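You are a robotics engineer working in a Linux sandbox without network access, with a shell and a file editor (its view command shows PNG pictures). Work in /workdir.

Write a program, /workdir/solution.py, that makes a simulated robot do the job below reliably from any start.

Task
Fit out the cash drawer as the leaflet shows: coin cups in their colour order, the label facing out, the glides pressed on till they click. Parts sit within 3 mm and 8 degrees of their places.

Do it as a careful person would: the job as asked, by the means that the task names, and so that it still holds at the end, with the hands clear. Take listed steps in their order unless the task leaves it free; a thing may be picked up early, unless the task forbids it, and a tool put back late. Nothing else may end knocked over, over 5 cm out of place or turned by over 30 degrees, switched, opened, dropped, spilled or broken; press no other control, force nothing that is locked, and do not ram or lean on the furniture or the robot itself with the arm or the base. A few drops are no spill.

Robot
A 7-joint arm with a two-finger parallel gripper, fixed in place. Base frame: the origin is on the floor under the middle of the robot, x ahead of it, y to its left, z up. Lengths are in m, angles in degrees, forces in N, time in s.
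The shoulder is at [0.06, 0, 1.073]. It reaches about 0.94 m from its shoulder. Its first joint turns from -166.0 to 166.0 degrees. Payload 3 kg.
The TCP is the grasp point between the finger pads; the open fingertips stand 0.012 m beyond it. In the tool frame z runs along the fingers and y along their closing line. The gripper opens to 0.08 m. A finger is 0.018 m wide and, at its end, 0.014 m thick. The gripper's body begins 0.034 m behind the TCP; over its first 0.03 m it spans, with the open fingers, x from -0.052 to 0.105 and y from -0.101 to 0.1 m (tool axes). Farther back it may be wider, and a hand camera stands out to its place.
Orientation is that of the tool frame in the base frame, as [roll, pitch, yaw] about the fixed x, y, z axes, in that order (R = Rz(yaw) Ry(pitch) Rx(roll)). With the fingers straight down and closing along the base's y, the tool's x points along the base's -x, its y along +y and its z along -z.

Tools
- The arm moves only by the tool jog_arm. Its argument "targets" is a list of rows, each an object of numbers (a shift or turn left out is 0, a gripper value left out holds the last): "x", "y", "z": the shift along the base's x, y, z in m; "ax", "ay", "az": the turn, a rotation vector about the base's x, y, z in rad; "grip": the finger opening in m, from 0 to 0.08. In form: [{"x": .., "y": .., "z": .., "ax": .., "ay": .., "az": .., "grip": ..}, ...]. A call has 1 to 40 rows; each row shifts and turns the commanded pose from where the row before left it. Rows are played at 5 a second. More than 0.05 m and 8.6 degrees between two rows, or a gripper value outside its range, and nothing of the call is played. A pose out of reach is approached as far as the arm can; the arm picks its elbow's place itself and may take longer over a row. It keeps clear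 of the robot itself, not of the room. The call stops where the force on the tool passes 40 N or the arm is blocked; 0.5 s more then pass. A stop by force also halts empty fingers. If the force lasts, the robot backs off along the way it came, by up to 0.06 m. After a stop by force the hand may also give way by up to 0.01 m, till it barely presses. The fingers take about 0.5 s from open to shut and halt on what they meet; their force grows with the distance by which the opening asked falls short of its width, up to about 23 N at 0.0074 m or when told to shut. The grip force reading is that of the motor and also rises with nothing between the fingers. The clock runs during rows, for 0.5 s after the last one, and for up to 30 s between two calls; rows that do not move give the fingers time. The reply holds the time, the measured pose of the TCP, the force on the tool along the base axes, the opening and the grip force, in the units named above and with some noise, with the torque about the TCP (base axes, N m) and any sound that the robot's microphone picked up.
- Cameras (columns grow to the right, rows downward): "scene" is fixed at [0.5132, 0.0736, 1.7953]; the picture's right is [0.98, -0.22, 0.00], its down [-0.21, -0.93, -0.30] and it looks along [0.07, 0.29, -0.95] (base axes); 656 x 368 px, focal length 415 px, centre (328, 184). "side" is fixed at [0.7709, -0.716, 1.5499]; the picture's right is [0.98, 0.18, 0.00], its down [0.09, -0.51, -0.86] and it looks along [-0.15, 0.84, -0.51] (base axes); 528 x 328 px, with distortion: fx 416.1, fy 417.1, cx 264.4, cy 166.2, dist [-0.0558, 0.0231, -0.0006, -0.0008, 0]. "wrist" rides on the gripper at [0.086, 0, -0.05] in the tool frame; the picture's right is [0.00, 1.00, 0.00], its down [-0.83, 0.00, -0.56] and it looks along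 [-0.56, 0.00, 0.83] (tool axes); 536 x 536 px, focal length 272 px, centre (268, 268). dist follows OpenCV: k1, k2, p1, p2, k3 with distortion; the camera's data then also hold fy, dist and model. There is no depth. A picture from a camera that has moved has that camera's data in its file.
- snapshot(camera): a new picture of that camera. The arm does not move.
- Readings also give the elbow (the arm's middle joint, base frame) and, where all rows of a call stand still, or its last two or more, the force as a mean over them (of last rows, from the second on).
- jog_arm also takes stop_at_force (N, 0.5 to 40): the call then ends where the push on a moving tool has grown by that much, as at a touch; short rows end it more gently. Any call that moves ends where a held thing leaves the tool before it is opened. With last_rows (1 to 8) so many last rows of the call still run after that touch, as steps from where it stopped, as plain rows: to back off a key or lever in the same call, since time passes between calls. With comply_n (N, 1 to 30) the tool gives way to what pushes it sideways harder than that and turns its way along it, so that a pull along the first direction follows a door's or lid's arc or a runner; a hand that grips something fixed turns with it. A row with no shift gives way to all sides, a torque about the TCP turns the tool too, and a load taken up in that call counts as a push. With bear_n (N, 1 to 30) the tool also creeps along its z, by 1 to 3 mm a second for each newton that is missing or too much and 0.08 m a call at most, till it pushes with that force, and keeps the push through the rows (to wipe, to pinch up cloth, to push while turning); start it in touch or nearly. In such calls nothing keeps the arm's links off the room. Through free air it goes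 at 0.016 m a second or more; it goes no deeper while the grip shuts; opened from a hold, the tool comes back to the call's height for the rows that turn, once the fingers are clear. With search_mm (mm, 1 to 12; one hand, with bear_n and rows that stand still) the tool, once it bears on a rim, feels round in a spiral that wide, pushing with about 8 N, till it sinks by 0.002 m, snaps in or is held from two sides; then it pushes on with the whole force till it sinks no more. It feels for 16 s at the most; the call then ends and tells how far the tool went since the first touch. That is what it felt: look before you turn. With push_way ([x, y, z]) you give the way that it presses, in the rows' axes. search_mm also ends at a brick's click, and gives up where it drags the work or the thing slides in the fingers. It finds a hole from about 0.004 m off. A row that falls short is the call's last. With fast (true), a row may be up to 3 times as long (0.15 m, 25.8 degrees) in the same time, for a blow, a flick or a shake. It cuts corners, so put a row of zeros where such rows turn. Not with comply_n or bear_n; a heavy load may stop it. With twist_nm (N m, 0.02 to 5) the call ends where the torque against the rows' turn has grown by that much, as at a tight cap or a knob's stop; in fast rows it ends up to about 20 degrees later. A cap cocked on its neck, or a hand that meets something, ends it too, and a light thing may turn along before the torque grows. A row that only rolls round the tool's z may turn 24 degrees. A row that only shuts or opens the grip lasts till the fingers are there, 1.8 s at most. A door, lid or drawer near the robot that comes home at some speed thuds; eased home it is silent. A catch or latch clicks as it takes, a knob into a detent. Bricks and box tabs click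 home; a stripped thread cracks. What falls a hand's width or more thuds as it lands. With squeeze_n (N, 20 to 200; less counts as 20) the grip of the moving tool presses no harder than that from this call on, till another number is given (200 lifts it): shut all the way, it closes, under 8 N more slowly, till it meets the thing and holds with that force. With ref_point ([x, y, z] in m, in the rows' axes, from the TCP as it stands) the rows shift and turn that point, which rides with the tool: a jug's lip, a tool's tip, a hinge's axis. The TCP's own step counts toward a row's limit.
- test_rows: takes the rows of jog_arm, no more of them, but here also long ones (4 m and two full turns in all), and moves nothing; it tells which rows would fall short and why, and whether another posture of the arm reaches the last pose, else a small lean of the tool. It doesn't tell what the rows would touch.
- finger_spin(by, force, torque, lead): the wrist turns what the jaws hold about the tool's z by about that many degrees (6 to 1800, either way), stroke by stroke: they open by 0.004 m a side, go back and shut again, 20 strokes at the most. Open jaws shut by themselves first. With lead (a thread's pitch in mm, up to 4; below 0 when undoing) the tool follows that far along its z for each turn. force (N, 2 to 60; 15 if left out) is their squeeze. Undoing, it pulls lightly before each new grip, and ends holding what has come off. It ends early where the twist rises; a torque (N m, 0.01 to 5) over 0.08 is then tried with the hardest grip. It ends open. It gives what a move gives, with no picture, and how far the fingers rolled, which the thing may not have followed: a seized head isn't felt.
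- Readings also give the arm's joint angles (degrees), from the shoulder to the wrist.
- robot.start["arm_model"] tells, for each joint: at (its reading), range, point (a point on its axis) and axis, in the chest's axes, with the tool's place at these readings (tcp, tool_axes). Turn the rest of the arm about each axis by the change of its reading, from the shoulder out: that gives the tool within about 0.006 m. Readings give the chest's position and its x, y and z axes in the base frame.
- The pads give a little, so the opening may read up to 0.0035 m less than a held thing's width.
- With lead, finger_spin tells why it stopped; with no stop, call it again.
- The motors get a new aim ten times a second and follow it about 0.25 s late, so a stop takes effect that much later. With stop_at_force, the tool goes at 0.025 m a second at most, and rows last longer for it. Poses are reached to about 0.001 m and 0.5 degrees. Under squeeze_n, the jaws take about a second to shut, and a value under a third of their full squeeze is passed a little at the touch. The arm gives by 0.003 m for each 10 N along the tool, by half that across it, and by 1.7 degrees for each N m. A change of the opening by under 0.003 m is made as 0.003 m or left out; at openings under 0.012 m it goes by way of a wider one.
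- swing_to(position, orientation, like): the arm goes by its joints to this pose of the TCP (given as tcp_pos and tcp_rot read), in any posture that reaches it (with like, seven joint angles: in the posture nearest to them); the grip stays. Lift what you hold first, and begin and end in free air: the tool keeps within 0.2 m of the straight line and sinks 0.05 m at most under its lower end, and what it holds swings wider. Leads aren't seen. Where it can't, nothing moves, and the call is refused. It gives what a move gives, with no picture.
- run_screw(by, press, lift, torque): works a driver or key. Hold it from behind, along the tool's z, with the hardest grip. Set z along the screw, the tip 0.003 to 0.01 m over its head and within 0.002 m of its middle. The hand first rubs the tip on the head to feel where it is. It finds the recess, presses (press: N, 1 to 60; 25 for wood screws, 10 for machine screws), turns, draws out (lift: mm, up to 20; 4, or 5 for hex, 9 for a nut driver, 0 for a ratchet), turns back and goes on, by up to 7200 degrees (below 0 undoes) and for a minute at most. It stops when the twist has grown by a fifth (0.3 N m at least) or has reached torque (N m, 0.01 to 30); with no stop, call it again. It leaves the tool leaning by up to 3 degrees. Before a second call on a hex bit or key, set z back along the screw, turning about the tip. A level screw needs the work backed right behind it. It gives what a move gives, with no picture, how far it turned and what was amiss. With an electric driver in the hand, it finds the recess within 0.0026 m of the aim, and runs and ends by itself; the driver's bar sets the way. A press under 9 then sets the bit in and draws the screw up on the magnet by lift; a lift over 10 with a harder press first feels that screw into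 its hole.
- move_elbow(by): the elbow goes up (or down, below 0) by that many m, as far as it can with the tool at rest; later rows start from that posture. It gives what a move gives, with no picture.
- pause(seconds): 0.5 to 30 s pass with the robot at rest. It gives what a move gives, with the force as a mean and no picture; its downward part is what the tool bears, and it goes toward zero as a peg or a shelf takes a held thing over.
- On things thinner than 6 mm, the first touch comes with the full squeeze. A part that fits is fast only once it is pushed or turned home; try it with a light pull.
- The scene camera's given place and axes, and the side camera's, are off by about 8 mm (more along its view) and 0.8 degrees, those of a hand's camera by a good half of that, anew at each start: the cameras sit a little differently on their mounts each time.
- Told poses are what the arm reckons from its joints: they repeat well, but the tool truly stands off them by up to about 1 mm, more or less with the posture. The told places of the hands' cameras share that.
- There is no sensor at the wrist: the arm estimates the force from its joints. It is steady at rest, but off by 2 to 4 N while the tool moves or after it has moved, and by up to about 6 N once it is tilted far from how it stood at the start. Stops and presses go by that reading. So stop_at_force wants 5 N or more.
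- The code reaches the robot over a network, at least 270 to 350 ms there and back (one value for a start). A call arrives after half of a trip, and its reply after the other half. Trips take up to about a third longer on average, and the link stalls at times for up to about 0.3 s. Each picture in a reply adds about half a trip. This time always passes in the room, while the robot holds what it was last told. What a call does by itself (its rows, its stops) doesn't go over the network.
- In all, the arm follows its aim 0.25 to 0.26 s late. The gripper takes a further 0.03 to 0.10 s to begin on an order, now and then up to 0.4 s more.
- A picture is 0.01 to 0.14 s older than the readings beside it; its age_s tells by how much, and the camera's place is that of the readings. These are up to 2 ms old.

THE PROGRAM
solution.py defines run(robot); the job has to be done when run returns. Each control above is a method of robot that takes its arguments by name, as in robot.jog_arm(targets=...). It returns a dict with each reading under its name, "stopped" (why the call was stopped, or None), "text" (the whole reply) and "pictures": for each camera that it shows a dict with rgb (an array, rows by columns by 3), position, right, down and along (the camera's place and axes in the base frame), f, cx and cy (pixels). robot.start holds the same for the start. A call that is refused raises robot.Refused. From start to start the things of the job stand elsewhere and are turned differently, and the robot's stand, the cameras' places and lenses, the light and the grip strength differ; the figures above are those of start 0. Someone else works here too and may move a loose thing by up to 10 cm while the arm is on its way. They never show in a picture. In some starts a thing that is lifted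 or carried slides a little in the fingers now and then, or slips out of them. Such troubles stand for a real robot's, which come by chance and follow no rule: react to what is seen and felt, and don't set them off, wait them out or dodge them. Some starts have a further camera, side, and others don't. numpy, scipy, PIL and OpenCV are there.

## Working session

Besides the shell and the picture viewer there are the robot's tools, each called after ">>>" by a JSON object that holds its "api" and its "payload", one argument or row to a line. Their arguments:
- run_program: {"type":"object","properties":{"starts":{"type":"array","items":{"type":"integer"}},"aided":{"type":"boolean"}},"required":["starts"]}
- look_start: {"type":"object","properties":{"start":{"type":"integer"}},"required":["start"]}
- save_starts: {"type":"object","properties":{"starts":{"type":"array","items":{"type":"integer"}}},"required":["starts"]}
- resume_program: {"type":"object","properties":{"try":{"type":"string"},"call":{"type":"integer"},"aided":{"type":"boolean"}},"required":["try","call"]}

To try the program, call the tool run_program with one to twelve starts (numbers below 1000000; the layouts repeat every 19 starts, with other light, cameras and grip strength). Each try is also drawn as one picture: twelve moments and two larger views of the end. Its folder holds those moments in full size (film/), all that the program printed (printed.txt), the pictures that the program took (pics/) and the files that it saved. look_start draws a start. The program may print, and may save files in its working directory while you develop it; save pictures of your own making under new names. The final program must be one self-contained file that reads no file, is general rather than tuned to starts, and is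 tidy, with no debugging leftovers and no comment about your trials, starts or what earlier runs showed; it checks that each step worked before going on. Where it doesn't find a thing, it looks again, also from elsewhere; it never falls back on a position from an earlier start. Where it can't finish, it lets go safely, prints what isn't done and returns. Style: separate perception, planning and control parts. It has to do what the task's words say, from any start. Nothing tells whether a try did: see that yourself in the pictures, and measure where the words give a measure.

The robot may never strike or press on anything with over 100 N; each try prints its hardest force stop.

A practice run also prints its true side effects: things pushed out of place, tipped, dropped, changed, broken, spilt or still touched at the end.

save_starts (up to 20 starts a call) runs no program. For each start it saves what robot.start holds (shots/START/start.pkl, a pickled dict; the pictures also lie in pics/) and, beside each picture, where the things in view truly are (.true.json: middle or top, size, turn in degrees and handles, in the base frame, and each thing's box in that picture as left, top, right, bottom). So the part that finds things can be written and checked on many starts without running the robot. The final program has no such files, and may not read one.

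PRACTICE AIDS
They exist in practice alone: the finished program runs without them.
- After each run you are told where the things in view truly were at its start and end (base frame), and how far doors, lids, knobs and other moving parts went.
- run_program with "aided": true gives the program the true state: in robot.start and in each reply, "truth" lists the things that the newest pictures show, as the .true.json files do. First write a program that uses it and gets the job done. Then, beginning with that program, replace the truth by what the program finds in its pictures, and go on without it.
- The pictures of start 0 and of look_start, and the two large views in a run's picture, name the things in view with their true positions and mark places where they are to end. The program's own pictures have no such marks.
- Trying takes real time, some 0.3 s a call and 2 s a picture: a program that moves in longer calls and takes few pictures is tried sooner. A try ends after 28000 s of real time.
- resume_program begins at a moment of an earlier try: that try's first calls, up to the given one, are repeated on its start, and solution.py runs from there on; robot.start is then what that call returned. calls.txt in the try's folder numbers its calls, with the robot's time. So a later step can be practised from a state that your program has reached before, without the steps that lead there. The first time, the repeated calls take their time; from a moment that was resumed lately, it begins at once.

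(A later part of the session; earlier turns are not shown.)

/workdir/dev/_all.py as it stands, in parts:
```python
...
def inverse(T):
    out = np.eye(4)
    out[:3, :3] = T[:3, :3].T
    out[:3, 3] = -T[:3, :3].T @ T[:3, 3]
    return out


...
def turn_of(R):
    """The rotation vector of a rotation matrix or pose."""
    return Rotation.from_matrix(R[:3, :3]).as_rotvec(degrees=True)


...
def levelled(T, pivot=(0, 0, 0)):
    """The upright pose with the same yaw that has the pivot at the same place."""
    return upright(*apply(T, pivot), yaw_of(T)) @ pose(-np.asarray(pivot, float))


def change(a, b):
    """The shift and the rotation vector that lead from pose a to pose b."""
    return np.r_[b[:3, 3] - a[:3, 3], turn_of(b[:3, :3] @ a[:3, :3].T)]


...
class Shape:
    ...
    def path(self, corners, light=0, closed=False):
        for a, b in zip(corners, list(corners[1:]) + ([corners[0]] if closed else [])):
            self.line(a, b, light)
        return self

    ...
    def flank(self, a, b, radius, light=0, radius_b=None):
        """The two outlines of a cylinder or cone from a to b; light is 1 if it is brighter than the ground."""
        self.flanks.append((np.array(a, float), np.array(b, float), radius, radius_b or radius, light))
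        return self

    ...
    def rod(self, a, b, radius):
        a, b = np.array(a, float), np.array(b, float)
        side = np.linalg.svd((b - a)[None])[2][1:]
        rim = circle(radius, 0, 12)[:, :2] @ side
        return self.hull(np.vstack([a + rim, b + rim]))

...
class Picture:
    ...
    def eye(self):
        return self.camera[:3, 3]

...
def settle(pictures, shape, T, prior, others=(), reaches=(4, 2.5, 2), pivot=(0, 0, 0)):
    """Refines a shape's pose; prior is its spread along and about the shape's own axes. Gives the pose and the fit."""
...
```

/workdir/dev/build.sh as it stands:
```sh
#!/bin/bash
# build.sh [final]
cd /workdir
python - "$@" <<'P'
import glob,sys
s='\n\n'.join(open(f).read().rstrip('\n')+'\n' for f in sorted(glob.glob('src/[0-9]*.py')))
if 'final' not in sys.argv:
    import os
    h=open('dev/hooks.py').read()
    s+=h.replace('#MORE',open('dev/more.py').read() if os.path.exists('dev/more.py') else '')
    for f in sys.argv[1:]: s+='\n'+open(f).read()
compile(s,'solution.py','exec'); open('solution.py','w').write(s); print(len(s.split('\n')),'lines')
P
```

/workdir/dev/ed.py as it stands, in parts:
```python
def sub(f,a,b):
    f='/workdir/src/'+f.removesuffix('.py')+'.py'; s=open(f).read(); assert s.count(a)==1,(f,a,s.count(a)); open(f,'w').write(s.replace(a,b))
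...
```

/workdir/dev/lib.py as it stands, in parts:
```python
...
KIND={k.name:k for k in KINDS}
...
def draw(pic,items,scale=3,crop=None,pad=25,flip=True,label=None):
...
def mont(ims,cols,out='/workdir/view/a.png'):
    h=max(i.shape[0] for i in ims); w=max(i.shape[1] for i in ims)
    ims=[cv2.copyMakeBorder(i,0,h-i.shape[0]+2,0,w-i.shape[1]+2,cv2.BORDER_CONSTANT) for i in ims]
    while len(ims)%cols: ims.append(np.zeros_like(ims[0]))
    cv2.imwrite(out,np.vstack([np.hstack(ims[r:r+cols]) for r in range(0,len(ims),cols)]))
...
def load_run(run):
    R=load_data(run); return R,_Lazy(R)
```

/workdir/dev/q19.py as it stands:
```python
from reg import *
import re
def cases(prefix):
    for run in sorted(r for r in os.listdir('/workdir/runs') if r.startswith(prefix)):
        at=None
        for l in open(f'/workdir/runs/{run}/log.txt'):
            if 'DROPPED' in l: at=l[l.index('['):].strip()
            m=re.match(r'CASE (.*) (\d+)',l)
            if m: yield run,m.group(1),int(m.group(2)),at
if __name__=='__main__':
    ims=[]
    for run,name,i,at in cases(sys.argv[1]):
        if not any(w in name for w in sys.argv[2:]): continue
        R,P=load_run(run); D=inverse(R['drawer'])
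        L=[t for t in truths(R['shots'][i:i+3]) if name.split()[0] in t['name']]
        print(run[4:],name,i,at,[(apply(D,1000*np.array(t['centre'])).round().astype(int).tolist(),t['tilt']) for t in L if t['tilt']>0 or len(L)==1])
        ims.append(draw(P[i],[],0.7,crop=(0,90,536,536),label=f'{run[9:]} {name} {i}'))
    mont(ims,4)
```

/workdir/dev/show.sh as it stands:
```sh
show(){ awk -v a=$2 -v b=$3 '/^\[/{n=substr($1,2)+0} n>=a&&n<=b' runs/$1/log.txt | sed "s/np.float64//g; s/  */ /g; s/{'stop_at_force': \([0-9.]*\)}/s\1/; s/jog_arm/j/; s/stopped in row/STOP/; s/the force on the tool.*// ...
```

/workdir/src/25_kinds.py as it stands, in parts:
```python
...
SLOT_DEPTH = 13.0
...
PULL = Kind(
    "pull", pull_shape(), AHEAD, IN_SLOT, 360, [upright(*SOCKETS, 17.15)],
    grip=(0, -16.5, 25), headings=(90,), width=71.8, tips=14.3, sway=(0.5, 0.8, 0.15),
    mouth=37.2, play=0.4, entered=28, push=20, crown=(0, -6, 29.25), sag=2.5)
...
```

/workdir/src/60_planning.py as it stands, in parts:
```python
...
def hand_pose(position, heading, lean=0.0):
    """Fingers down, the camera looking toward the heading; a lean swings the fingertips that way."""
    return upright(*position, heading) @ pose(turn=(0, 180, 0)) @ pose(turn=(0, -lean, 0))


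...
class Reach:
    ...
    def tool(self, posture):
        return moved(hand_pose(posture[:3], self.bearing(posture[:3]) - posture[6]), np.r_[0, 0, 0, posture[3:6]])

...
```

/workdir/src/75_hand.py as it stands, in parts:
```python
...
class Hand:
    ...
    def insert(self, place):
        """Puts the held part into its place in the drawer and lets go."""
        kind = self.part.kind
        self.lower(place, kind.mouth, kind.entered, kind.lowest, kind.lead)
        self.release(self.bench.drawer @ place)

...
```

```bash
cd /workdir; for r in runs/03[01]_*; do echo $r; awk '/refit pull/{print} /TAKEN pull/{f=1} f&&/TAKEN|in_hand|INSERTED/{print} /INSERTED pull/{f=0}' $r/log.txt | sed 's/np.float64//g; s/  */ /g' | cut -c1-150; done; source dev/show.sh; W=150 show 031_start67 360 372
```

```text
runs/030_start60
 refit pull True [ 0.02 -0.4 -0.2 -0.39 -0. 0.01] [((0.93), 138)] est-true [-0.59 1.6 -1.43] tilt 3
 TAKEN pull None [ 0.39 -186.6 4.65 2.61 -0. 0.14] heading 90 lean 0 [ 0.18 0. 0.58 0. -2.51 -0. ]
 in_hand [-0.57 -0.14 0.08 -1.11 0.26 0.91] [((0.87), 111)] est-true [-0.15 1.07 -0.92] tilt 1
 in_hand [ 0.61 0.27 -0.93 -0.03 -1.15 -0.08] [((0.84), 108)] est-true [ 0.17 -0.13 -0.55] tilt 3
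 in_hand [-0.73 1.69 1.35 2.37 1.17 0.32] [((0.89), 116)] est-true [-0.48 0.72 -1.33] tilt 3
 INSERTED pull [ 0.39 -6.77 5.2 1.93 -0.11 1.53]
 refit pull False [0. 0. 0. 0. 0. 0.] [((0.42), 60)] est-true [-5.23 11.14 16.65] tilt 177
 refit pull False [0. 0. 0. 0. 0. 0.] [((0.3), 35)] est-true [-3.57 -4.04 3.06] tilt 177
 refit pull False [0. 0. 0. 0. 0. 0.] [((0.41), 43)] est-true [-3.25 -3.38 1.91] tilt 177
 refit pull False [0. 0. 0. 0. 0. 0.] [((0.39), 45)] est-true [-5.19 -4.03 3.32] tilt 177
 refit pull False [0. 0. 0. 0. 0. 0.] [((0.36), 53)] est-true [ 1.02 -0.47 -1.35] tilt 177
 refit pull False [0. 0. 0. 0. 0. 0.] [((0.41), 47)] est-true [ 2.34 -5.6 5.62] tilt 177
 refit pull False [0. 0. 0. 0. 0. 0.] [((0.26), 39)] est-true [58.75 -2.4 -3.59] tilt 177
 refit pull False [0. 0. 0. 0. 0. 0.] [((0.36), 42)] est-true [ 5.34 -4.12 1.82] tilt 177
 refit pull False [0. 0. 0. 0. 0. 0.] [((0.14), 20)] est-true [-68.92 6.53 -4.32] tilt 177
 refit pull False [0. 0. 0. 0. 0. 0.] [((0.4), 30)] est-true [ 4.4 -1.7 -1.85] tilt 177
 refit pull False [0. 0. 0. 0. 0. 0.] [((0.25), 30)] est-true [-68.42 10.16 -0.08] tilt 177
runs/030_start61
 refit pull True [-0.16 0.11 0.07 -0.1 0. 0.1 ] [((0.8), 119)] est-true [-1.19 1.91 -0.84] tilt 3
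 TAKEN pull None [ 0.18 -185.85 4.55 3.54 -0.01 0.25] heading 90 lean 0 [ 0. 0. 0.18 0. -3.34 0. ]
 in_hand [-0.19 -0.38 -0.15 -1.3 0.06 0.21] [((0.94), 119)] est-true [-0.67 2.62 -0.59] tilt 1
 INSERTED pull [0.31 0.51 0.16 0.05 0.16 0.1 ]
runs/030_start62
 refit pull True [ 0.04 -0.12 -0.17 -0.23 0. -0.14] [((0.96), 142)] est-true [-0.63 0.72 -1.04] tilt 3
 TAKEN pull None [ 0.35 -186.43 4.42 2.55 0. -0.04] heading 90 lean 0 [-0.15 0. 0.19 0. -2.75 0. ]
 in_hand [-0.13 -0.33 -0.29 -1.17 0.05 0.21] [((0.94), 117)] est-true [-0.56 0.85 -1.28] tilt 1
 INSERTED pull [ 0.4 0.46 -0.11 -0.22 -0.05 0.34]
runs/030_start63
runs/030_start64
 refit pull True [-0.16 -0.01 -0.31 -0.49 -0. -0.01] [((0.87), 129)] est-true [-0.31 1.82 -2.33] tilt 3
 TAKEN pull None [ 0. -186.01 4.66 3.06 -0. 0.04] heading 90 lean 0 [ 0.41 0. 0.62 0. -2.76 -0. ]
 in_hand [-0.04 -0.28 -0.06 -0.61 -0.07 0.21] [((0.97), 120)] est-true [-1.26 1.67 -2.28] tilt 0
 INSERTED pull [ 0.09 0.31 0.38 -0.14 0.23 0.05]
runs/030_start65
 refit pull True [-0.35 0.1 -0.24 0.08 0. 0.03] [((0.8), 119)] est-true [-2.06 1.62 -2. ] tilt 3
 TAKEN pull None [ 0.05 -186.63 4.67 2.6 -0. 0.07] heading 90 lean 0 [ 0.38 0. 0.75 0. -2.5 -0. ]
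 in_hand [-1. 0.47 -0.42 0.24 0.7 1.1 ] [((0.9), 122)] est-true [-1.75 1.99 -1.75] tilt 1
 INSERTED pull [-0.01 -0.05 0.24 -0.06 0. 0.42]
runs/031_start66
 refit pull True [-0.04 0.17 0.18 0.11 -0. -0.09] [((0.9), 133)] est-true [-0.92 1.44 -0.91] tilt 3
 TAKEN pull None [ 0.14 -186.68 4.75 2.43 0. -0.1 ] heading 90 lean 0 [-0.35 0. -0.46 -0. 0.1 -0. ]
 in_hand [-0.22 -0.16 0.12 1.6 -0.09 0.12] [((0.93), 125)] est-true [-0.44 1.29 -0.81] tilt 3
 INSERTED pull [ 0.1 -0.08 0.92 0.2 0.22 0.2 ]
runs/031_start67
 refit pull True [-0.23 0.13 -0.12 -0.34 -0. 0.11] [((0.85), 128)] est-true [-1.53 0.45 -0.45] tilt 3
 TAKEN pull None [ 0.41 -187.15 5.35 1.46 0. -0.01] heading 90 lean 0 [-0.37 0. 0.59 -0. 0.3 -0. ]
 in_hand [-0.07 0.51 0.14 1.09 0.01 0.03] [((0.88), 113)] est-true [-1.46 -1.17 -0.43] tilt 4
 in_hand [-0.15 0.15 0.18 0.25 0.15 0.02] [((0.91), 116)] est-true [-0.88 -1.04 -0.8 ] tilt 2
 in_hand [-0.26 0.21 0.37 0.34 0.39 0.02] [((0.87), 113)] est-true [-0.98 -0.93 -0.61] tilt 3
 INSERTED pull [ 0.48 -1.94 0.6 0.68 0.25 0.84]
runs/031_start68
 refit pull True [-0.26 -0.32 -0.81 -0.88 0. -0.6 ] [((0.88), 130)] est-true [-0.63 0.44 0.06] tilt 3
 TAKEN pull None [ 0.16 -186.92 5.32 1.88 -0.01 0.14] heading 90 lean 0 [-0.63 0. -0.41 -0. 0.2 -0. ]
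 in_hand [-0.23 -0.31 -0.41 0.82 0.14 0.06] [((0.88), 116)] est-true [-0.27 0.53 -0.32] tilt 2
 INSERTED pull [ 1. -0.09 0.77 -0.19 0.04 0.21]
runs/031_start69
 refit pull True [-0.2 -0.25 -0.04 -0.34 0. 0.01] [((0.88), 130)] est-true [ 0.37 1.28 -0.8 ] tilt 3
 TAKEN pull None [ 0.06 -187.03 5.13 1.66 -0. 0.16] heading 90 lean 0 [-0.03 0. 0.09 -0. -0. -0. ]
 in_hand [ 0.06 -0.07 0.01 1.1 -0.18 0.01] [((0.92), 114)] est-true [ 0.12 0.64 -1.37] tilt 2
 INSERTED pull [ 0.11 -0.16 0.6 0.1 0.22 0.21]
runs/031_start70
 refit pull True [-0.28 1. 0.65 0.35 0. -0.98] [((0.93), 138)] est-true [-0.83 0.79 -1.1 ] tilt 3
 TAKEN pull None [ 0.14 -186.16 4.82 3.11 0. 0.08] heading 90 lean 0 [-1.06 0. -1.72 0. 0.2 0. ]
 in_hand [-0.55 -0.22 -0.35 1.19 0.23 0.14] [((0.96), 130)] est-true [-0.31 1.61 -1.02] tilt 3
 INSERTED pull [ 0.38 0.48 0.55 -0. 0.34 -0.21]
runs/031_start71
 refit pull True [-0.02 -0.23 0.08 -0.25 0. -0.08] [((0.93), 138)] est-true [-0.37 0.79 -0.35] tilt 3
 TAKEN pull None [ 0.22 -186.78 5.14 2.03 -0. 0.05] heading 90 lean 0 [-0.57 0. -0.34 0. 0.1 0. ]
 in_hand [-0.09 0.24 -0.13 1.36 -0.23 0.09] [((0.95), 129)] est-true [-0.35 1.27 -0.76] tilt 2
 INSERTED pull [ 0.2 0.38 0.39 -0.24 0.17 -0.01]
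[361] pic 51 t=740.6
 in_hand [-0.07 0.51 0.14 1.09 0.01 0.03] [((0.88), 113)] est-true [-1.46 -1.17 -0.43] tilt 4
 drawer_in [ 0.28 -0.12 0.1 ] [-0.05 0.06 0.02] 0.99 629
[362] j 6 s8.0 [ 0.36 -144.86 71.34] F [2.1, -1.3, 0.2] op 0.0699 
[363] j 5 s8.0 [ 0.29 -144.79 66.64] F [-0.9, -0.6, 1.3] op 0.0699 
[364] j 16 s8.0 [ 0.15 -144.79 64.04] F [0.6, -0.9, 2.8] op 0.0699 STOP 3: 
[365] j 4 [ 0.36 -145.15 73.34] F [-0.2, 0.0, -1.2] op 0.0699 
[366] j 2 [ -0.7 -145.36 98.54] F [-2.2, -0.5, -2.0] op 0.0699 
[368] pic 52 t=750.5
 in_hand [-0.15 0.15 0.18 0.25 0.15 0.02] [((0.91), 116)] est-true [-0.88 -1.04 -0.8 ] tilt 2
 drawer_in [ 0.27 -0.13 0.02] [-0.08 0.05 0.03] 0.99 617
[369] j 5 s8.0 [ 0.36 -145.43 74.04] F [-1.2, -0.9, -0.1] op 0.0699 
[370] j 4 s8.0 [ 0.01 -145.36 69.44] F [-1.4, -1.4, 0.8] op 0.0699 
[371] j 3 s8.0 [ 0.86 -145.64 69.54] F [1.2, -1.6, -0.3] op 0.0699 
[372] j 3 s8.0 [ 1. -145.22 69.54] F [1.4, -0.9, -0.2] op 0.0699 
```

```bash
cd /workdir; cat dev/v.py; for r in 030_start62 030_start64 031_start66 031_start67 031_start68; do grep -B6 "TAKEN pull" runs/$r/log.txt | sed 's/  */ /g' | cut -c1-130 | tail -5; done
```

```text
from lib import *
# v.py run cols size idx[:x0,y0,x1,y1]...  (-o overlay of the model as it stood at the next picture)
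a=sys.argv[1:]; ov='-o' in a; a=[x for x in a if x!='-o']
R,P=load_run(a[0]); ims=[]
for f in a[3:]:
    crop=None
    if ':' in f: f,c=f.split(':'); crop=tuple(int(x) for x in c.split(','))
    i=int(f); p=P[i]; items=[]
    if ov:
        items=p.d.get('overlay') 
        items=[(DRAWER if n=='drawer' else KIND[n].shape,T) for n,T in items] if items else [(DRAWER,R['drawer'])]
    ims.append(draw(p,items,scale=int(a[2]),crop=crop or (0,0,*p.size),flip=p.tool is not None,label=i))
mont(ims,int(a[1]))
[427] jog_arm 5 {'stop_at_force': 8.0} [ -0.09 -203.26 35.96] F [-0.9, 0.1, 1.0] op 0.0798 
[428] jog_arm 5 {'stop_at_force': 8.0} [ 0.26 -204.17 30.36] F [-1.0, -0.6, 1.0] op 0.0798 
[429] jog_arm 1 [ 0.33 -204.25 30.36] F [-1.0, -0.6, 1.0] op 0.0703 
[430] jog_arm 5 [ 0.9 -204.1 50.16] F [-0.8, -1.2, -1.0] op 0.0703 
 TAKEN pull None [ 0.35 -186.43 4.42 2.55 0. -0.04] heading 90 lean 0 [-0.15 0. 0.19 0. -2.75 0. ]
[354] jog_arm 4 {'stop_at_force': 8.0} [ 0.53 -203.63 35.76] F [1.7, -0.1, 0.4] op 0.08 
[355] jog_arm 5 {'stop_at_force': 8.0} [ 0.25 -203.49 30.86] F [0.3, -1.9, 1.0] op 0.08 
[356] jog_arm 1 [ -0.04 -203.49 30.86] F [-0.1, 2.3, 4.0] op 0.0703 
[357] jog_arm 5 [ 0.03 -204.27 50.56] F [-0.7, -0.7, -0.7] op 0.0703 
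 TAKEN pull None [ 0. -186.01 4.66 3.06 -0. 0.04] heading 90 lean 0 [ 0.41 0. 0.62 0. -2.76 -0. ]
[360] jog_arm 5 {'stop_at_force': 8.0} [ 0.32 -203.73 35.99] F [-1.6, 2.9, 0.0] op 0.08 
[361] jog_arm 5 {'stop_at_force': 8.0} [ -0.38 -203.88 30.59] F [-3.3, -0.3, -0.3] op 0.08 
[362] jog_arm 1 [ -0.03 -203.81 30.59] F [-0.2, -1.5, -0.3] op 0.0704 
[363] jog_arm 5 [ -0.31 -203.95 49.89] F [-1.4, 1.7, -0.6] op 0.0704 
 TAKEN pull None [ 0.14 -186.68 4.75 2.43 0. -0.1 ] heading 90 lean 0 [-0.35 0. -0.46 -0. 0.1 -0. ]
[355] jog_arm 5 {'stop_at_force': 8.0} [ 0.79 -204.4 36.84] F [-1.0, -0.2, 2.2] op 0.08 
[356] jog_arm 5 {'stop_at_force': 8.0} [ 0.65 -204.55 31.64] F [0.9, -0.4, 2.5] op 0.08 
[357] jog_arm 1 [ 0.86 -204.19 32.24] F [4.0, -1.1, 1.6] op 0.0701 
[358] jog_arm 5 [ 0.58 -205.04 51.64] F [-1.1, 0.6, -2.0] op 0.0701 
 TAKEN pull None [ 0.41 -187.15 5.35 1.46 0. -0.01] heading 90 lean 0 [-0.37 0. 0.59 -0. 0.3 -0. ]
[358] jog_arm 4 {'stop_at_force': 8.0} [ -0.03 -204.54 36.8 ] F [0.1, -0.5, -0.4] op 0.08 
[359] jog_arm 5 {'stop_at_force': 8.0} [ -0.1 -204.33 31.7 ] F [0.0, -1.8, -0.3] op 0.08 
[360] jog_arm 1 [ 0.53 -204.26 31.2 ] F [0.0, -1.8, -0.7] op 0.0703 
[361] jog_arm 5 [ 0.11 -205.39 50.9 ] F [1.6, -1.3, -1.3] op 0.0703 
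 TAKEN pull None [ 0.16 -186.92 5.32 1.88 -0.01 0.14] heading 90 lean 0 [-0.63 0. -0.41 -0. 0.2 -0. ]
```

```bash
cd /workdir; python dev/v.py 031_start67 2 640 -o 50:130,280,410,450 51:130,250,410,420 52:130,250,410,420 53:130,250,410,420; grep -n "pic 5[0-3]" runs/031_start67/log.txt | cut -c1-40
```

```text
425:[352] pic 50 t=726.3 q=[24.6, 2.9, 1
435:[361] pic 51 t=740.6 q=[24.7, 7.7, 1
443:[368] pic 52 t=750.5 q=[24.4, 7.8, 1
474:[398] pic 53 t=797.8 q=[24.0, 7.9, 1
```

View /workdir/view/a.png

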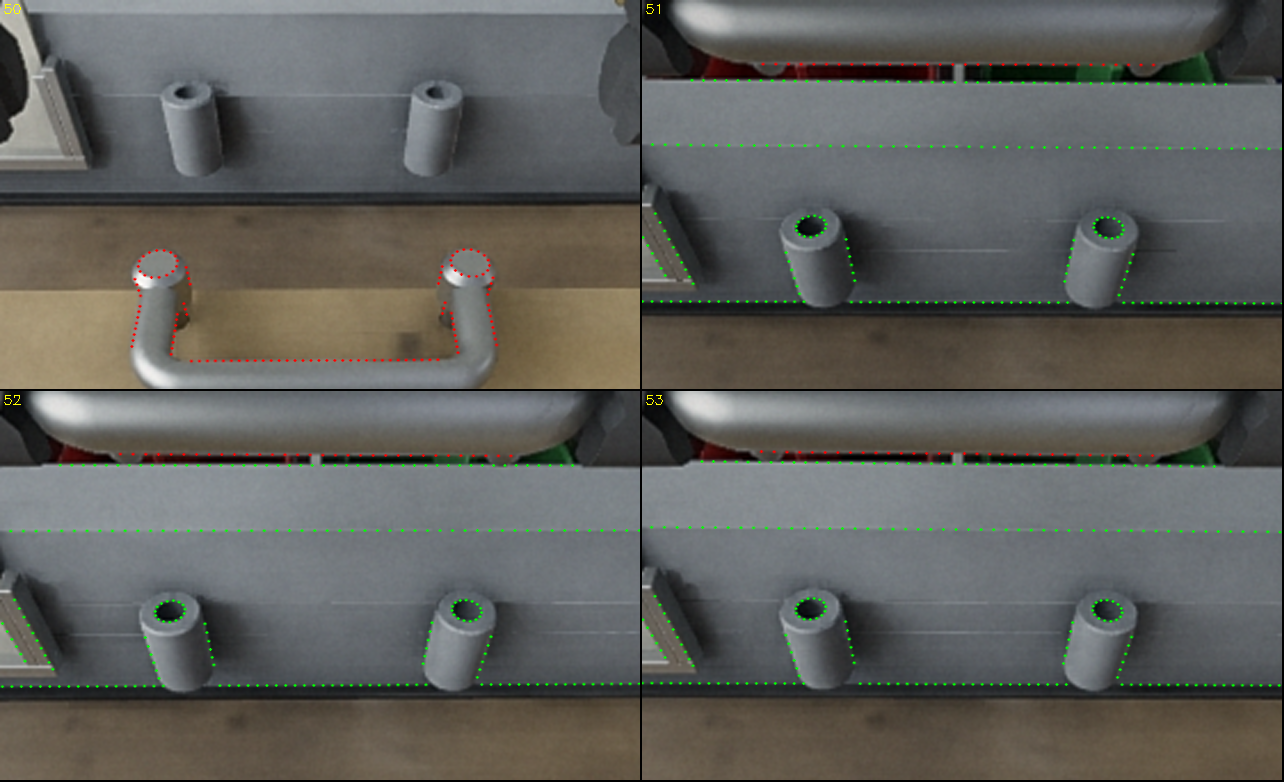

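```bash
cd /workdir; grep -n -B1 "in_hand" runs/031_start66/log.txt | grep -A1 "pic 5[0-2]" | cut -c1-60; python - <<'P'
import sys; sys.path.insert(0,'dev')
from lib import *
ims=[]
for run,i in (('031_start67',51),('031_start66',None),('031_start68',None),('030_start64',None)):
    R,P=load_run(run)
    if i is None: i=[k for k,p in enumerate(P) if any(n=='pull' for n,T in p.d.get('overlay',[])) and p.opening<75][0]
    p=P[i]; items=[(KIND[n].shape,T) for n,T in p.d['overlay'] if n=='pull']
    ims.append(draw(p,items,scale=640,crop=(120,130,416,290),flip=True,label=run))
mont(ims,2)
P
```

```text
440-[366] pic 51 t=744.4 q=[28.7, 19.6, 8.4, 132.5, -6.6, 28
441:  in_hand [-0.22 -0.16  0.12  1.6  -0.09  0.12] [(np.flo
```

View /workdir/view/a.png

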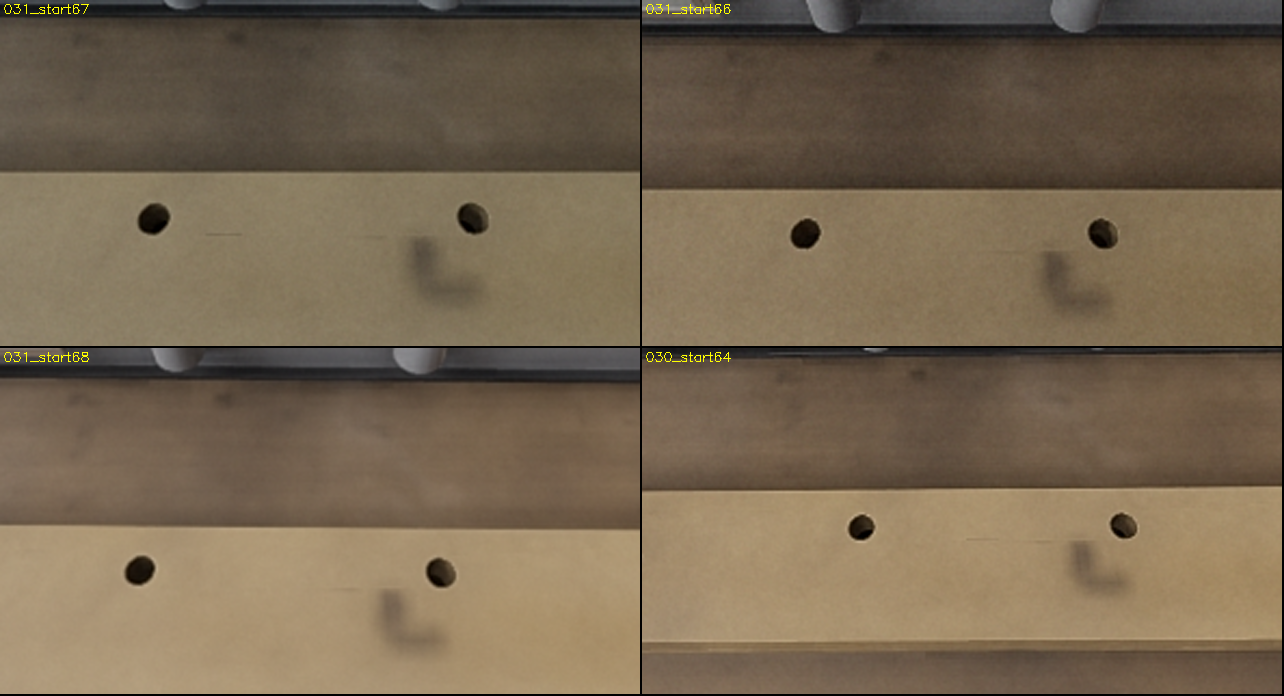

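```bash
cd /workdir; python - <<'P'
import sys; sys.path.insert(0,'dev')
from lib import *
ims=[]
for run,i in (('031_start67',51),('031_start66',None),('031_start68',None),('030_start64',None)):
    R,P=load_run(run)
    if i is None: i=[k for k,p in enumerate(P) if any(n=='pull' for n,T in p.d.get('overlay',[])) and p.opening<75][0]
    p=P[i]; items=[(KIND[n].shape,T) for n,T in p.d['overlay'] if n=='pull']
    ims.append(draw(p,items,scale=640,crop=(120,370,416,520),flip=True,label=run))
mont(ims,2)
P
```

```text
(no output)
```

View /workdir/view/a.png

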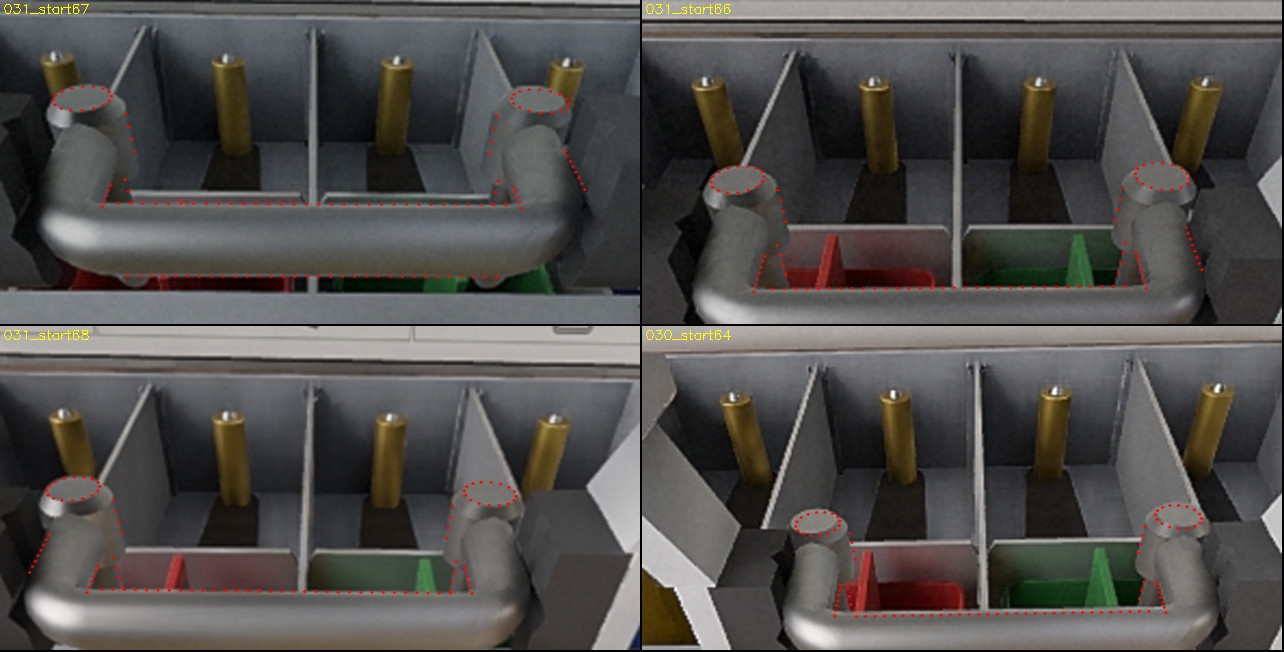

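```bash
cd /workdir; cat > dev/q30.py <<'P'
from lib import *
import re
for run in sys.argv[1:]:
    R,P=load_run(run)
    for i,p in enumerate(P):
        o=[T for n,T in p.d.get('overlay',[]) if n=='pull']
        if not o: continue
        tr=[t for t in (p.d['truth'] if isinstance(p.d['truth'],list) else sum([v for v in p.d['truth'].values() if isinstance(v,list)],[])) if isinstance(t,dict) and 'pull' in t['name']]
        if not tr or tr[0]['tilt']>10: continue
        T=o[0]
        T2,fit=settle([p],PULL.shape,T,(1,2,1,5,1,1),(),(4,2.5,2,2),PULL.grip)
        D=R['drawer']; L=inverse(D)@T2
        print(run,i,'hand' if p.opening<75 else 'rack','tool tilt',turn_of(inverse(D)@p.tool@inverse(hand_pose((0,0,0),90))).round(1)[0],'free',turn_of(L).round(1),(inverse(T)@T2)[:3,3].round(1),'was',turn_of(inverse(D)@T).round(1)[0],'true',tr[0]['tilt'],round(fit.support,2))
    del R,P
P
python dev/q30.py 030_start6{1,2,4,5} 031_start{66,67,68,69,70,71}
```

```text
030_start61 64 rack tool tilt 0.2 free [2.9 0.4 0.6] [ 0.5 -0.9  1. ] was 3.5 true 3 0.78
030_start61 65 hand tool tilt -3.1 free [-1.8 -0.4  0.1] [ 0.2 -0.7  0.5] was -1.1 true 1 0.95
030_start62 63 rack tool tilt -0.2 free [ 8.7  0.2 -0.4] [-0.1  2.2  1.8] was 2.6 true 3 0.77
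030_start62 64 hand tool tilt -2.7 free [-2.  -0.1  0.3] [ 0.  -0.   0.8] was -1.1 true 1 0.95
030_start64 50 rack tool tilt -0.3 free [ 3.2 -0.1  0.1] [-0.  -0.2  0.8] was 3.1 true 3 0.92
030_start64 51 hand tool tilt -2.7 free [-1.5 -0.1  0.1] [-0.3 -1.3  1. ] was -0.5 true 0 0.95
030_start65 52 rack tool tilt 0.0 free [ 3.3 -0.1 -0. ] [0.3 0.7 0.5] was 2.6 true 3 0.84
030_start65 53 hand tool tilt -2.3 free [-0.1  0.3  0.3] [ 0.6 -0.6  1.4] was 0.4 true 1 0.99
031_start66 50 rack tool tilt -0.0 free [ 2.5 -0.3 -0.4] [0.1 0.  0. ] was 2.4 true 3 0.91
031_start66 51 hand tool tilt 0.2 free [ 1.9 -0.5  0.1] [-0.1  0.2  0. ] was 1.7 true 3 0.94
031_start67 50 rack tool tilt 0.3 free [ 1.4 -0.1 -0.1] [ 0. -0. -0.] was 1.5 true 3 0.85
031_start67 51 hand tool tilt 0.3 free [ 1.6 -0.3  0.2] [-0.   0.5  0.1] was 1.1 true 4 0.88
031_start67 52 hand tool tilt -0.8 free [ 0.3  0.1 -0.3] [0.  0.1 0. ] was 0.2 true 2 0.89
031_start67 53 hand tool tilt -0.9 free [0.5 0.2 0.2] [-0.  0.  0.] was 0.5 true 3 0.86
031_start68 50 rack tool tilt 0.2 free [ 1.7  0.  -0. ] [-0.1  0.2 -0.4] was 1.9 true 3 0.91
031_start68 51 hand tool tilt 0.2 free [0.9 0.2 0.5] [-0.1  0.1 -0. ] was 0.8 true 2 0.9
031_start69 50 rack tool tilt -0.0 free [1.1 0.2 0.3] [-0.1 -0.4  0. ] was 1.7 true 3 0.87
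031_start69 51 hand tool tilt -0.1 free [ 1.2 -0.5 -0. ] [-0.1  0.2  0. ] was 1.0 true 2 0.92
031_start70 51 rack tool tilt 0.1 free [ 2.6 -0.1 -0.1] [-0.  -0.7  0.4] was 3.1 true 3 0.93
031_start70 52 hand tool tilt 0.3 free [ 1.5  0.2 -0.2] [-0.2 -0.1  0.1] was 1.3 true 3 0.99
031_start71 51 rack tool tilt 0.1 free [1.6 0.  0. ] [-0.1 -0.2  0.1] was 2.0 true 3 0.95
031_start71 52 hand tool tilt -0.1 free [ 1.4 -0.4  0.5] [-0.2  0.3  0. ] was 1.2 true 2 0.93
```

```bash
cd /workdir; cat dev/ed.py; python - <<'P'
import sys; sys.path.insert(0,'dev')
from ed import sub
sub('20_shapes','''shape.flank((x, -7, 23.5), (x, -19, 23.5), 3.75).rod((x, 0, 23.5), (x, -24, 23.5), 3.7)
    return shape.flank((-24, -25.85, 23.5), (24, -25.85, 23.5), 3.95).rod((-30, -25.85, 23.5), (30, -25.85, 23.5), 3.8)''','''shape.flank((x, -7, 24.1), (x, -19, 24.1), 3.75).rod((x, 0, 24.1), (x, -24, 24.1), 3.7)
    return shape.flank((-24, -25.85, 24.1), (24, -25.85, 24.1), 3.95).rod((-30, -25.85, 24.1), (30, -25.85, 24.1), 3.8)''')
sub('25_kinds','sag=2.5','sag=2.8')
sub('75_hand','''        gripped = levelled(part.pose, SLOT_DEPTH / 2 * Z) if kind.sag and not part.fallen else part.pose
        miss = change(np.eye(4), inverse(arm.tool) @ gripped @ grip)''','''        miss = change(np.eye(4), inverse(arm.tool) @ part.pose @ grip)''')
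sub('80_job','''if abs(proud) < 1.8 and (kind''','''if -2.5 < proud < 1.8 and (kind''')
sub('80_job','''if not -1.8 < proud < 14''','''if not -2.5 < proud < 14''')
P
dev/build.sh; python dev/q30.py 030_start6{1,2,4,5} 031_start{66,67,68,69,70,71}; grep -n "def sub\|_all\|solution" dev/lib.py
```

```text
def sub(f,a,b):
    f='/workdir/src/'+f.removesuffix('.py')+'.py'; s=open(f).read(); assert s.count(a)==1,(f,a,s.count(a)); open(f,'w').write(s.replace(a,b))
def add(f,t):
    f='/workdir/src/'+f; open(f,'a').write(t)
2104 lines
030_start61 64 rack tool tilt 0.2 free [4.4 0.4 0.6] [ 0.5 -0.2  1.1] was 3.5 true 3 0.8
030_start61 65 hand tool tilt -3.1 free [-0.5 -0.4  0. ] [ 0.2 -0.2  0.5] was -1.1 true 1 0.94
030_start62 63 rack tool tilt -0.2 free [3.7 0.2 0.1] [-0.1  0.9  0.8] was 2.6 true 3 0.95
030_start62 64 hand tool tilt -2.7 free [-0.6 -0.3 -0.1] [-0.   0.4  0.9] was -1.1 true 1 0.89
030_start64 50 rack tool tilt -0.3 free [ 4.8 -0.1  0.1] [-0.   0.6  0.8] was 3.1 true 3 0.9
030_start64 51 hand tool tilt -2.7 free [-0.2 -0.1  0.2] [-0.3 -0.9  1. ] was -0.5 true 0 0.95
030_start65 52 rack tool tilt 0.0 free [ 4.8 -0.1 -0.1] [0.3 1.4 0.4] was 2.6 true 3 0.84
030_start65 53 hand tool tilt -2.3 free [1.2 0.3 0.4] [ 0.6 -0.   1.4] was 0.4 true 1 0.97
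031_start66 50 rack tool tilt -0.0 free [ 4.2 -0.3 -0.3] [0.1 0.8 0. ] was 2.4 true 3 0.88
031_start66 51 hand tool tilt 0.2 free [ 3.2 -0.7 -0.3] [-0.1  0.6  0.1] was 1.7 true 3 0.91
031_start67 50 rack tool tilt 0.3 free [3. 0. 0.] [-0.   0.8 -0. ] was 1.5 true 3 0.85
031_start67 51 hand tool tilt 0.3 free [ 1.3 -0.3 -0.2] [-0.3  1.2 -0.2] was 1.1 true 4 0.69
031_start67 52 hand tool tilt -0.8 free [2.1 0.1 0. ] [-0.2  1.5 -0.1] was 0.2 true 2 0.92
031_start67 53 hand tool tilt -0.9 free [2.5 0.2 0.6] [-0.2  1.7 -0.1] was 0.5 true 3 0.95
031_start68 50 rack tool tilt 0.2 free [3.2 0.1 0. ] [-0.   0.9 -0.4] was 1.9 true 3 0.89
031_start68 51 hand tool tilt 0.2 free [ 2.3 -0.   0. ] [0.  0.5 0.1] was 0.8 true 2 0.84
031_start69 50 rack tool tilt -0.0 free [2.6 0.3 0.4] [-0.2  0.4  0. ] was 1.7 true 3 0.87
031_start69 51 hand tool tilt -0.1 free [ 2.5 -0.4  0.2] [-0.   0.6  0.1] was 1.0 true 2 0.89
031_start70 51 rack tool tilt 0.1 free [ 4.3 -0.  -0. ] [-0.   0.2  0.4] was 3.1 true 3 0.94
031_start70 52 hand tool tilt 0.3 free [ 2.9  0.1 -0.3] [-0.3  0.6  0.1] was 1.3 true 3 0.95
031_start71 51 rack tool tilt 0.1 free [ 3.3 -0.2 -0. ] [-0.   0.6  0.1] was 2.0 true 3 0.93
031_start71 52 hand tool tilt -0.1 free [ 2.8 -0.5  0.2] [-0.2  0.9  0. ] was 1.2 true 2 0.91
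3:open('/workdir/dev/_all.py','w').write(_src)
4:exec(compile(_src,'/workdir/dev/_all.py','exec'))
```

```bash
cd /workdir; python dev/sm.py 0 2>/dev/null | awk '/^0/{r=$1} /SLIP/{print r,$0}' | grep -E "^0(17|19|24|27|30|31)" | cut -c1-120; cat dev/x_plates.py; python dev/q19.py 029 div label pull | cut -c1-170
```

```text
# drop plates/pull somewhere on their way, take three pictures of each, and go on
_DROP={'on':False}; _travel0=Hand.travel
def _travel(s,goal):
    if _DROP['on'] and s.part:
        _DROP['on']=False; rng=_DROP['rng']; arm=s.arm
        body=np.vstack([hand_points(round(arm.opening)),apply(s.held,s.part.kind.corners)+SLIDE*Z])
        P=s.planner.route(arm.tool,goal,body,20)[:38]
        n=int(rng.integers(1,len(P)+1)); at=arm.tool; rows=[]
        for T in P[:n+2]:
            way,at=change(at,T),T; rows.append(dict(zip(("x","y","z","ax","ay","az"),map(float,np.r_[way[:3]/1000,np.radians(way[3:])]))))
        rows[n-1]['grip']=min(80,s.width+8)/1000
        arm._read(arm.robot.jog_arm(targets=rows)); arm.rest(); arm.grip(0)
        log('  DROPPED',s.part.kind.name,_loc(P[n-1])[:3,3].round(),'row',n,'of',len(P)); _DROP['at']=_loc(P[n-1])[:3,3]
        raise Setback('injected')
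    return _travel0(s,goal)
Hand.travel=_travel
_fit0=Job.fit
def _runp(s):
    s.survey(); b=s.bench; rng=_DROP['rng']=np.random.default_rng(int(abs(b.drawer[0,3])*100)); first=rng.random()<.45
    todo=[(LABEL,0),(PULL,0)]+([(LONG_DIVIDER,0)] if first else [(None,0),(CROSS_DIVIDER,0),(CROSS_DIVIDER,2)])
    for kind,i in todo:
        try:
            if kind is None: _fit0(s,LONG_DIVIDER,LONG_DIVIDER.places[0],None); continue
            part=s.find(kind,None); _DROP['on']=True; s.attempt(part,kind.places[i])
        except Setback as e:
            s.hand.withdraw()
            if _DROP['on'] or kind is None: log('FAILED',e); _DROP['on']=False; continue
            b.parts.remove(part); x,y,_=_DROP['at']; s.views((x,y,20),260,3); log('CASE',kind.name,len(_SH)-3)
            b.parts.append(Part(kind,b.drawer@upright(0,0,-500),None,fitted=True))
Job.run=_runp
start50 label 15 [-101. -159.  123.] row 5 of 8 [([-20, -156, 1], 90)]
start50 pull 19 [   0. -145.  115.] row 6 of 7 [([-14, -156, 20], 90)]
start50 long divider 23 [  0. -47.  98.] row 21 of 21 [([2, -47, 59], 4)]
start51 label 15 [-109. -195.   81.] row 1 of 8 [([-111, -237, 1], 90)]
start51 pull 19 [   0. -205.  114.] row 3 of 8 [([-23, -448, -680], 177)]
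start51 cross divider 25 [-212.  -75.   95.] row 2 of 12 []
start51 cross divider 29 [ -4. -32. 116.] row 16 of 21 [([2, -6, 38], 94)]
start52 label 15 [ -92. -124.  123.] row 7 of 8 [([-89, -154, 1], 90)]
start52 pull 19 [  -0. -144.   98.] row 8 of 8 [([16, -207, 27], 155)]
start52 long divider 23 [-19. -47. 115.] row 19 of 21 [([-34, -61, 36], 89)]
start53 label 15 [ -93. -124.  124.] row 7 of 8 [([-81, -156, 0], 90)]
start53 pull 19 [   0. -204.   93.] row 2 of 7 [([121, -681, -727], 177)]
start53 long divider 23 [-176.  -51.  116.] row 11 of 21 [([-180, -67, 52], 88)]
start54 label 15 [ -91. -124.  123.] row 7 of 8 [([-96, -140, 19], 0)]
start54 pull 19 [   0. -175.  114.] row 5 of 8 [([-25, -495, -663], 141)]
start54 cross divider 25 [-159.  -54.  116.] row 6 of 12 [([-118, 0, 52], 47)]
start54 cross divider 29 [ 34. -26. 116.] row 18 of 21 [([-85, 2, 45], 51), ([30, 1, 36], 96)]
start55 label 15 [-101. -160.  123.] row 5 of 8 [([-109, -150, 1], 90)]
start55 pull 19 [   0. -204.  114.] row 3 of 7 [([137, -485, -736], 39)]
start55 long divider 23 [-293.  -52.  117.] row 5 of 21 [([-302, -52, 40], 4)]
```

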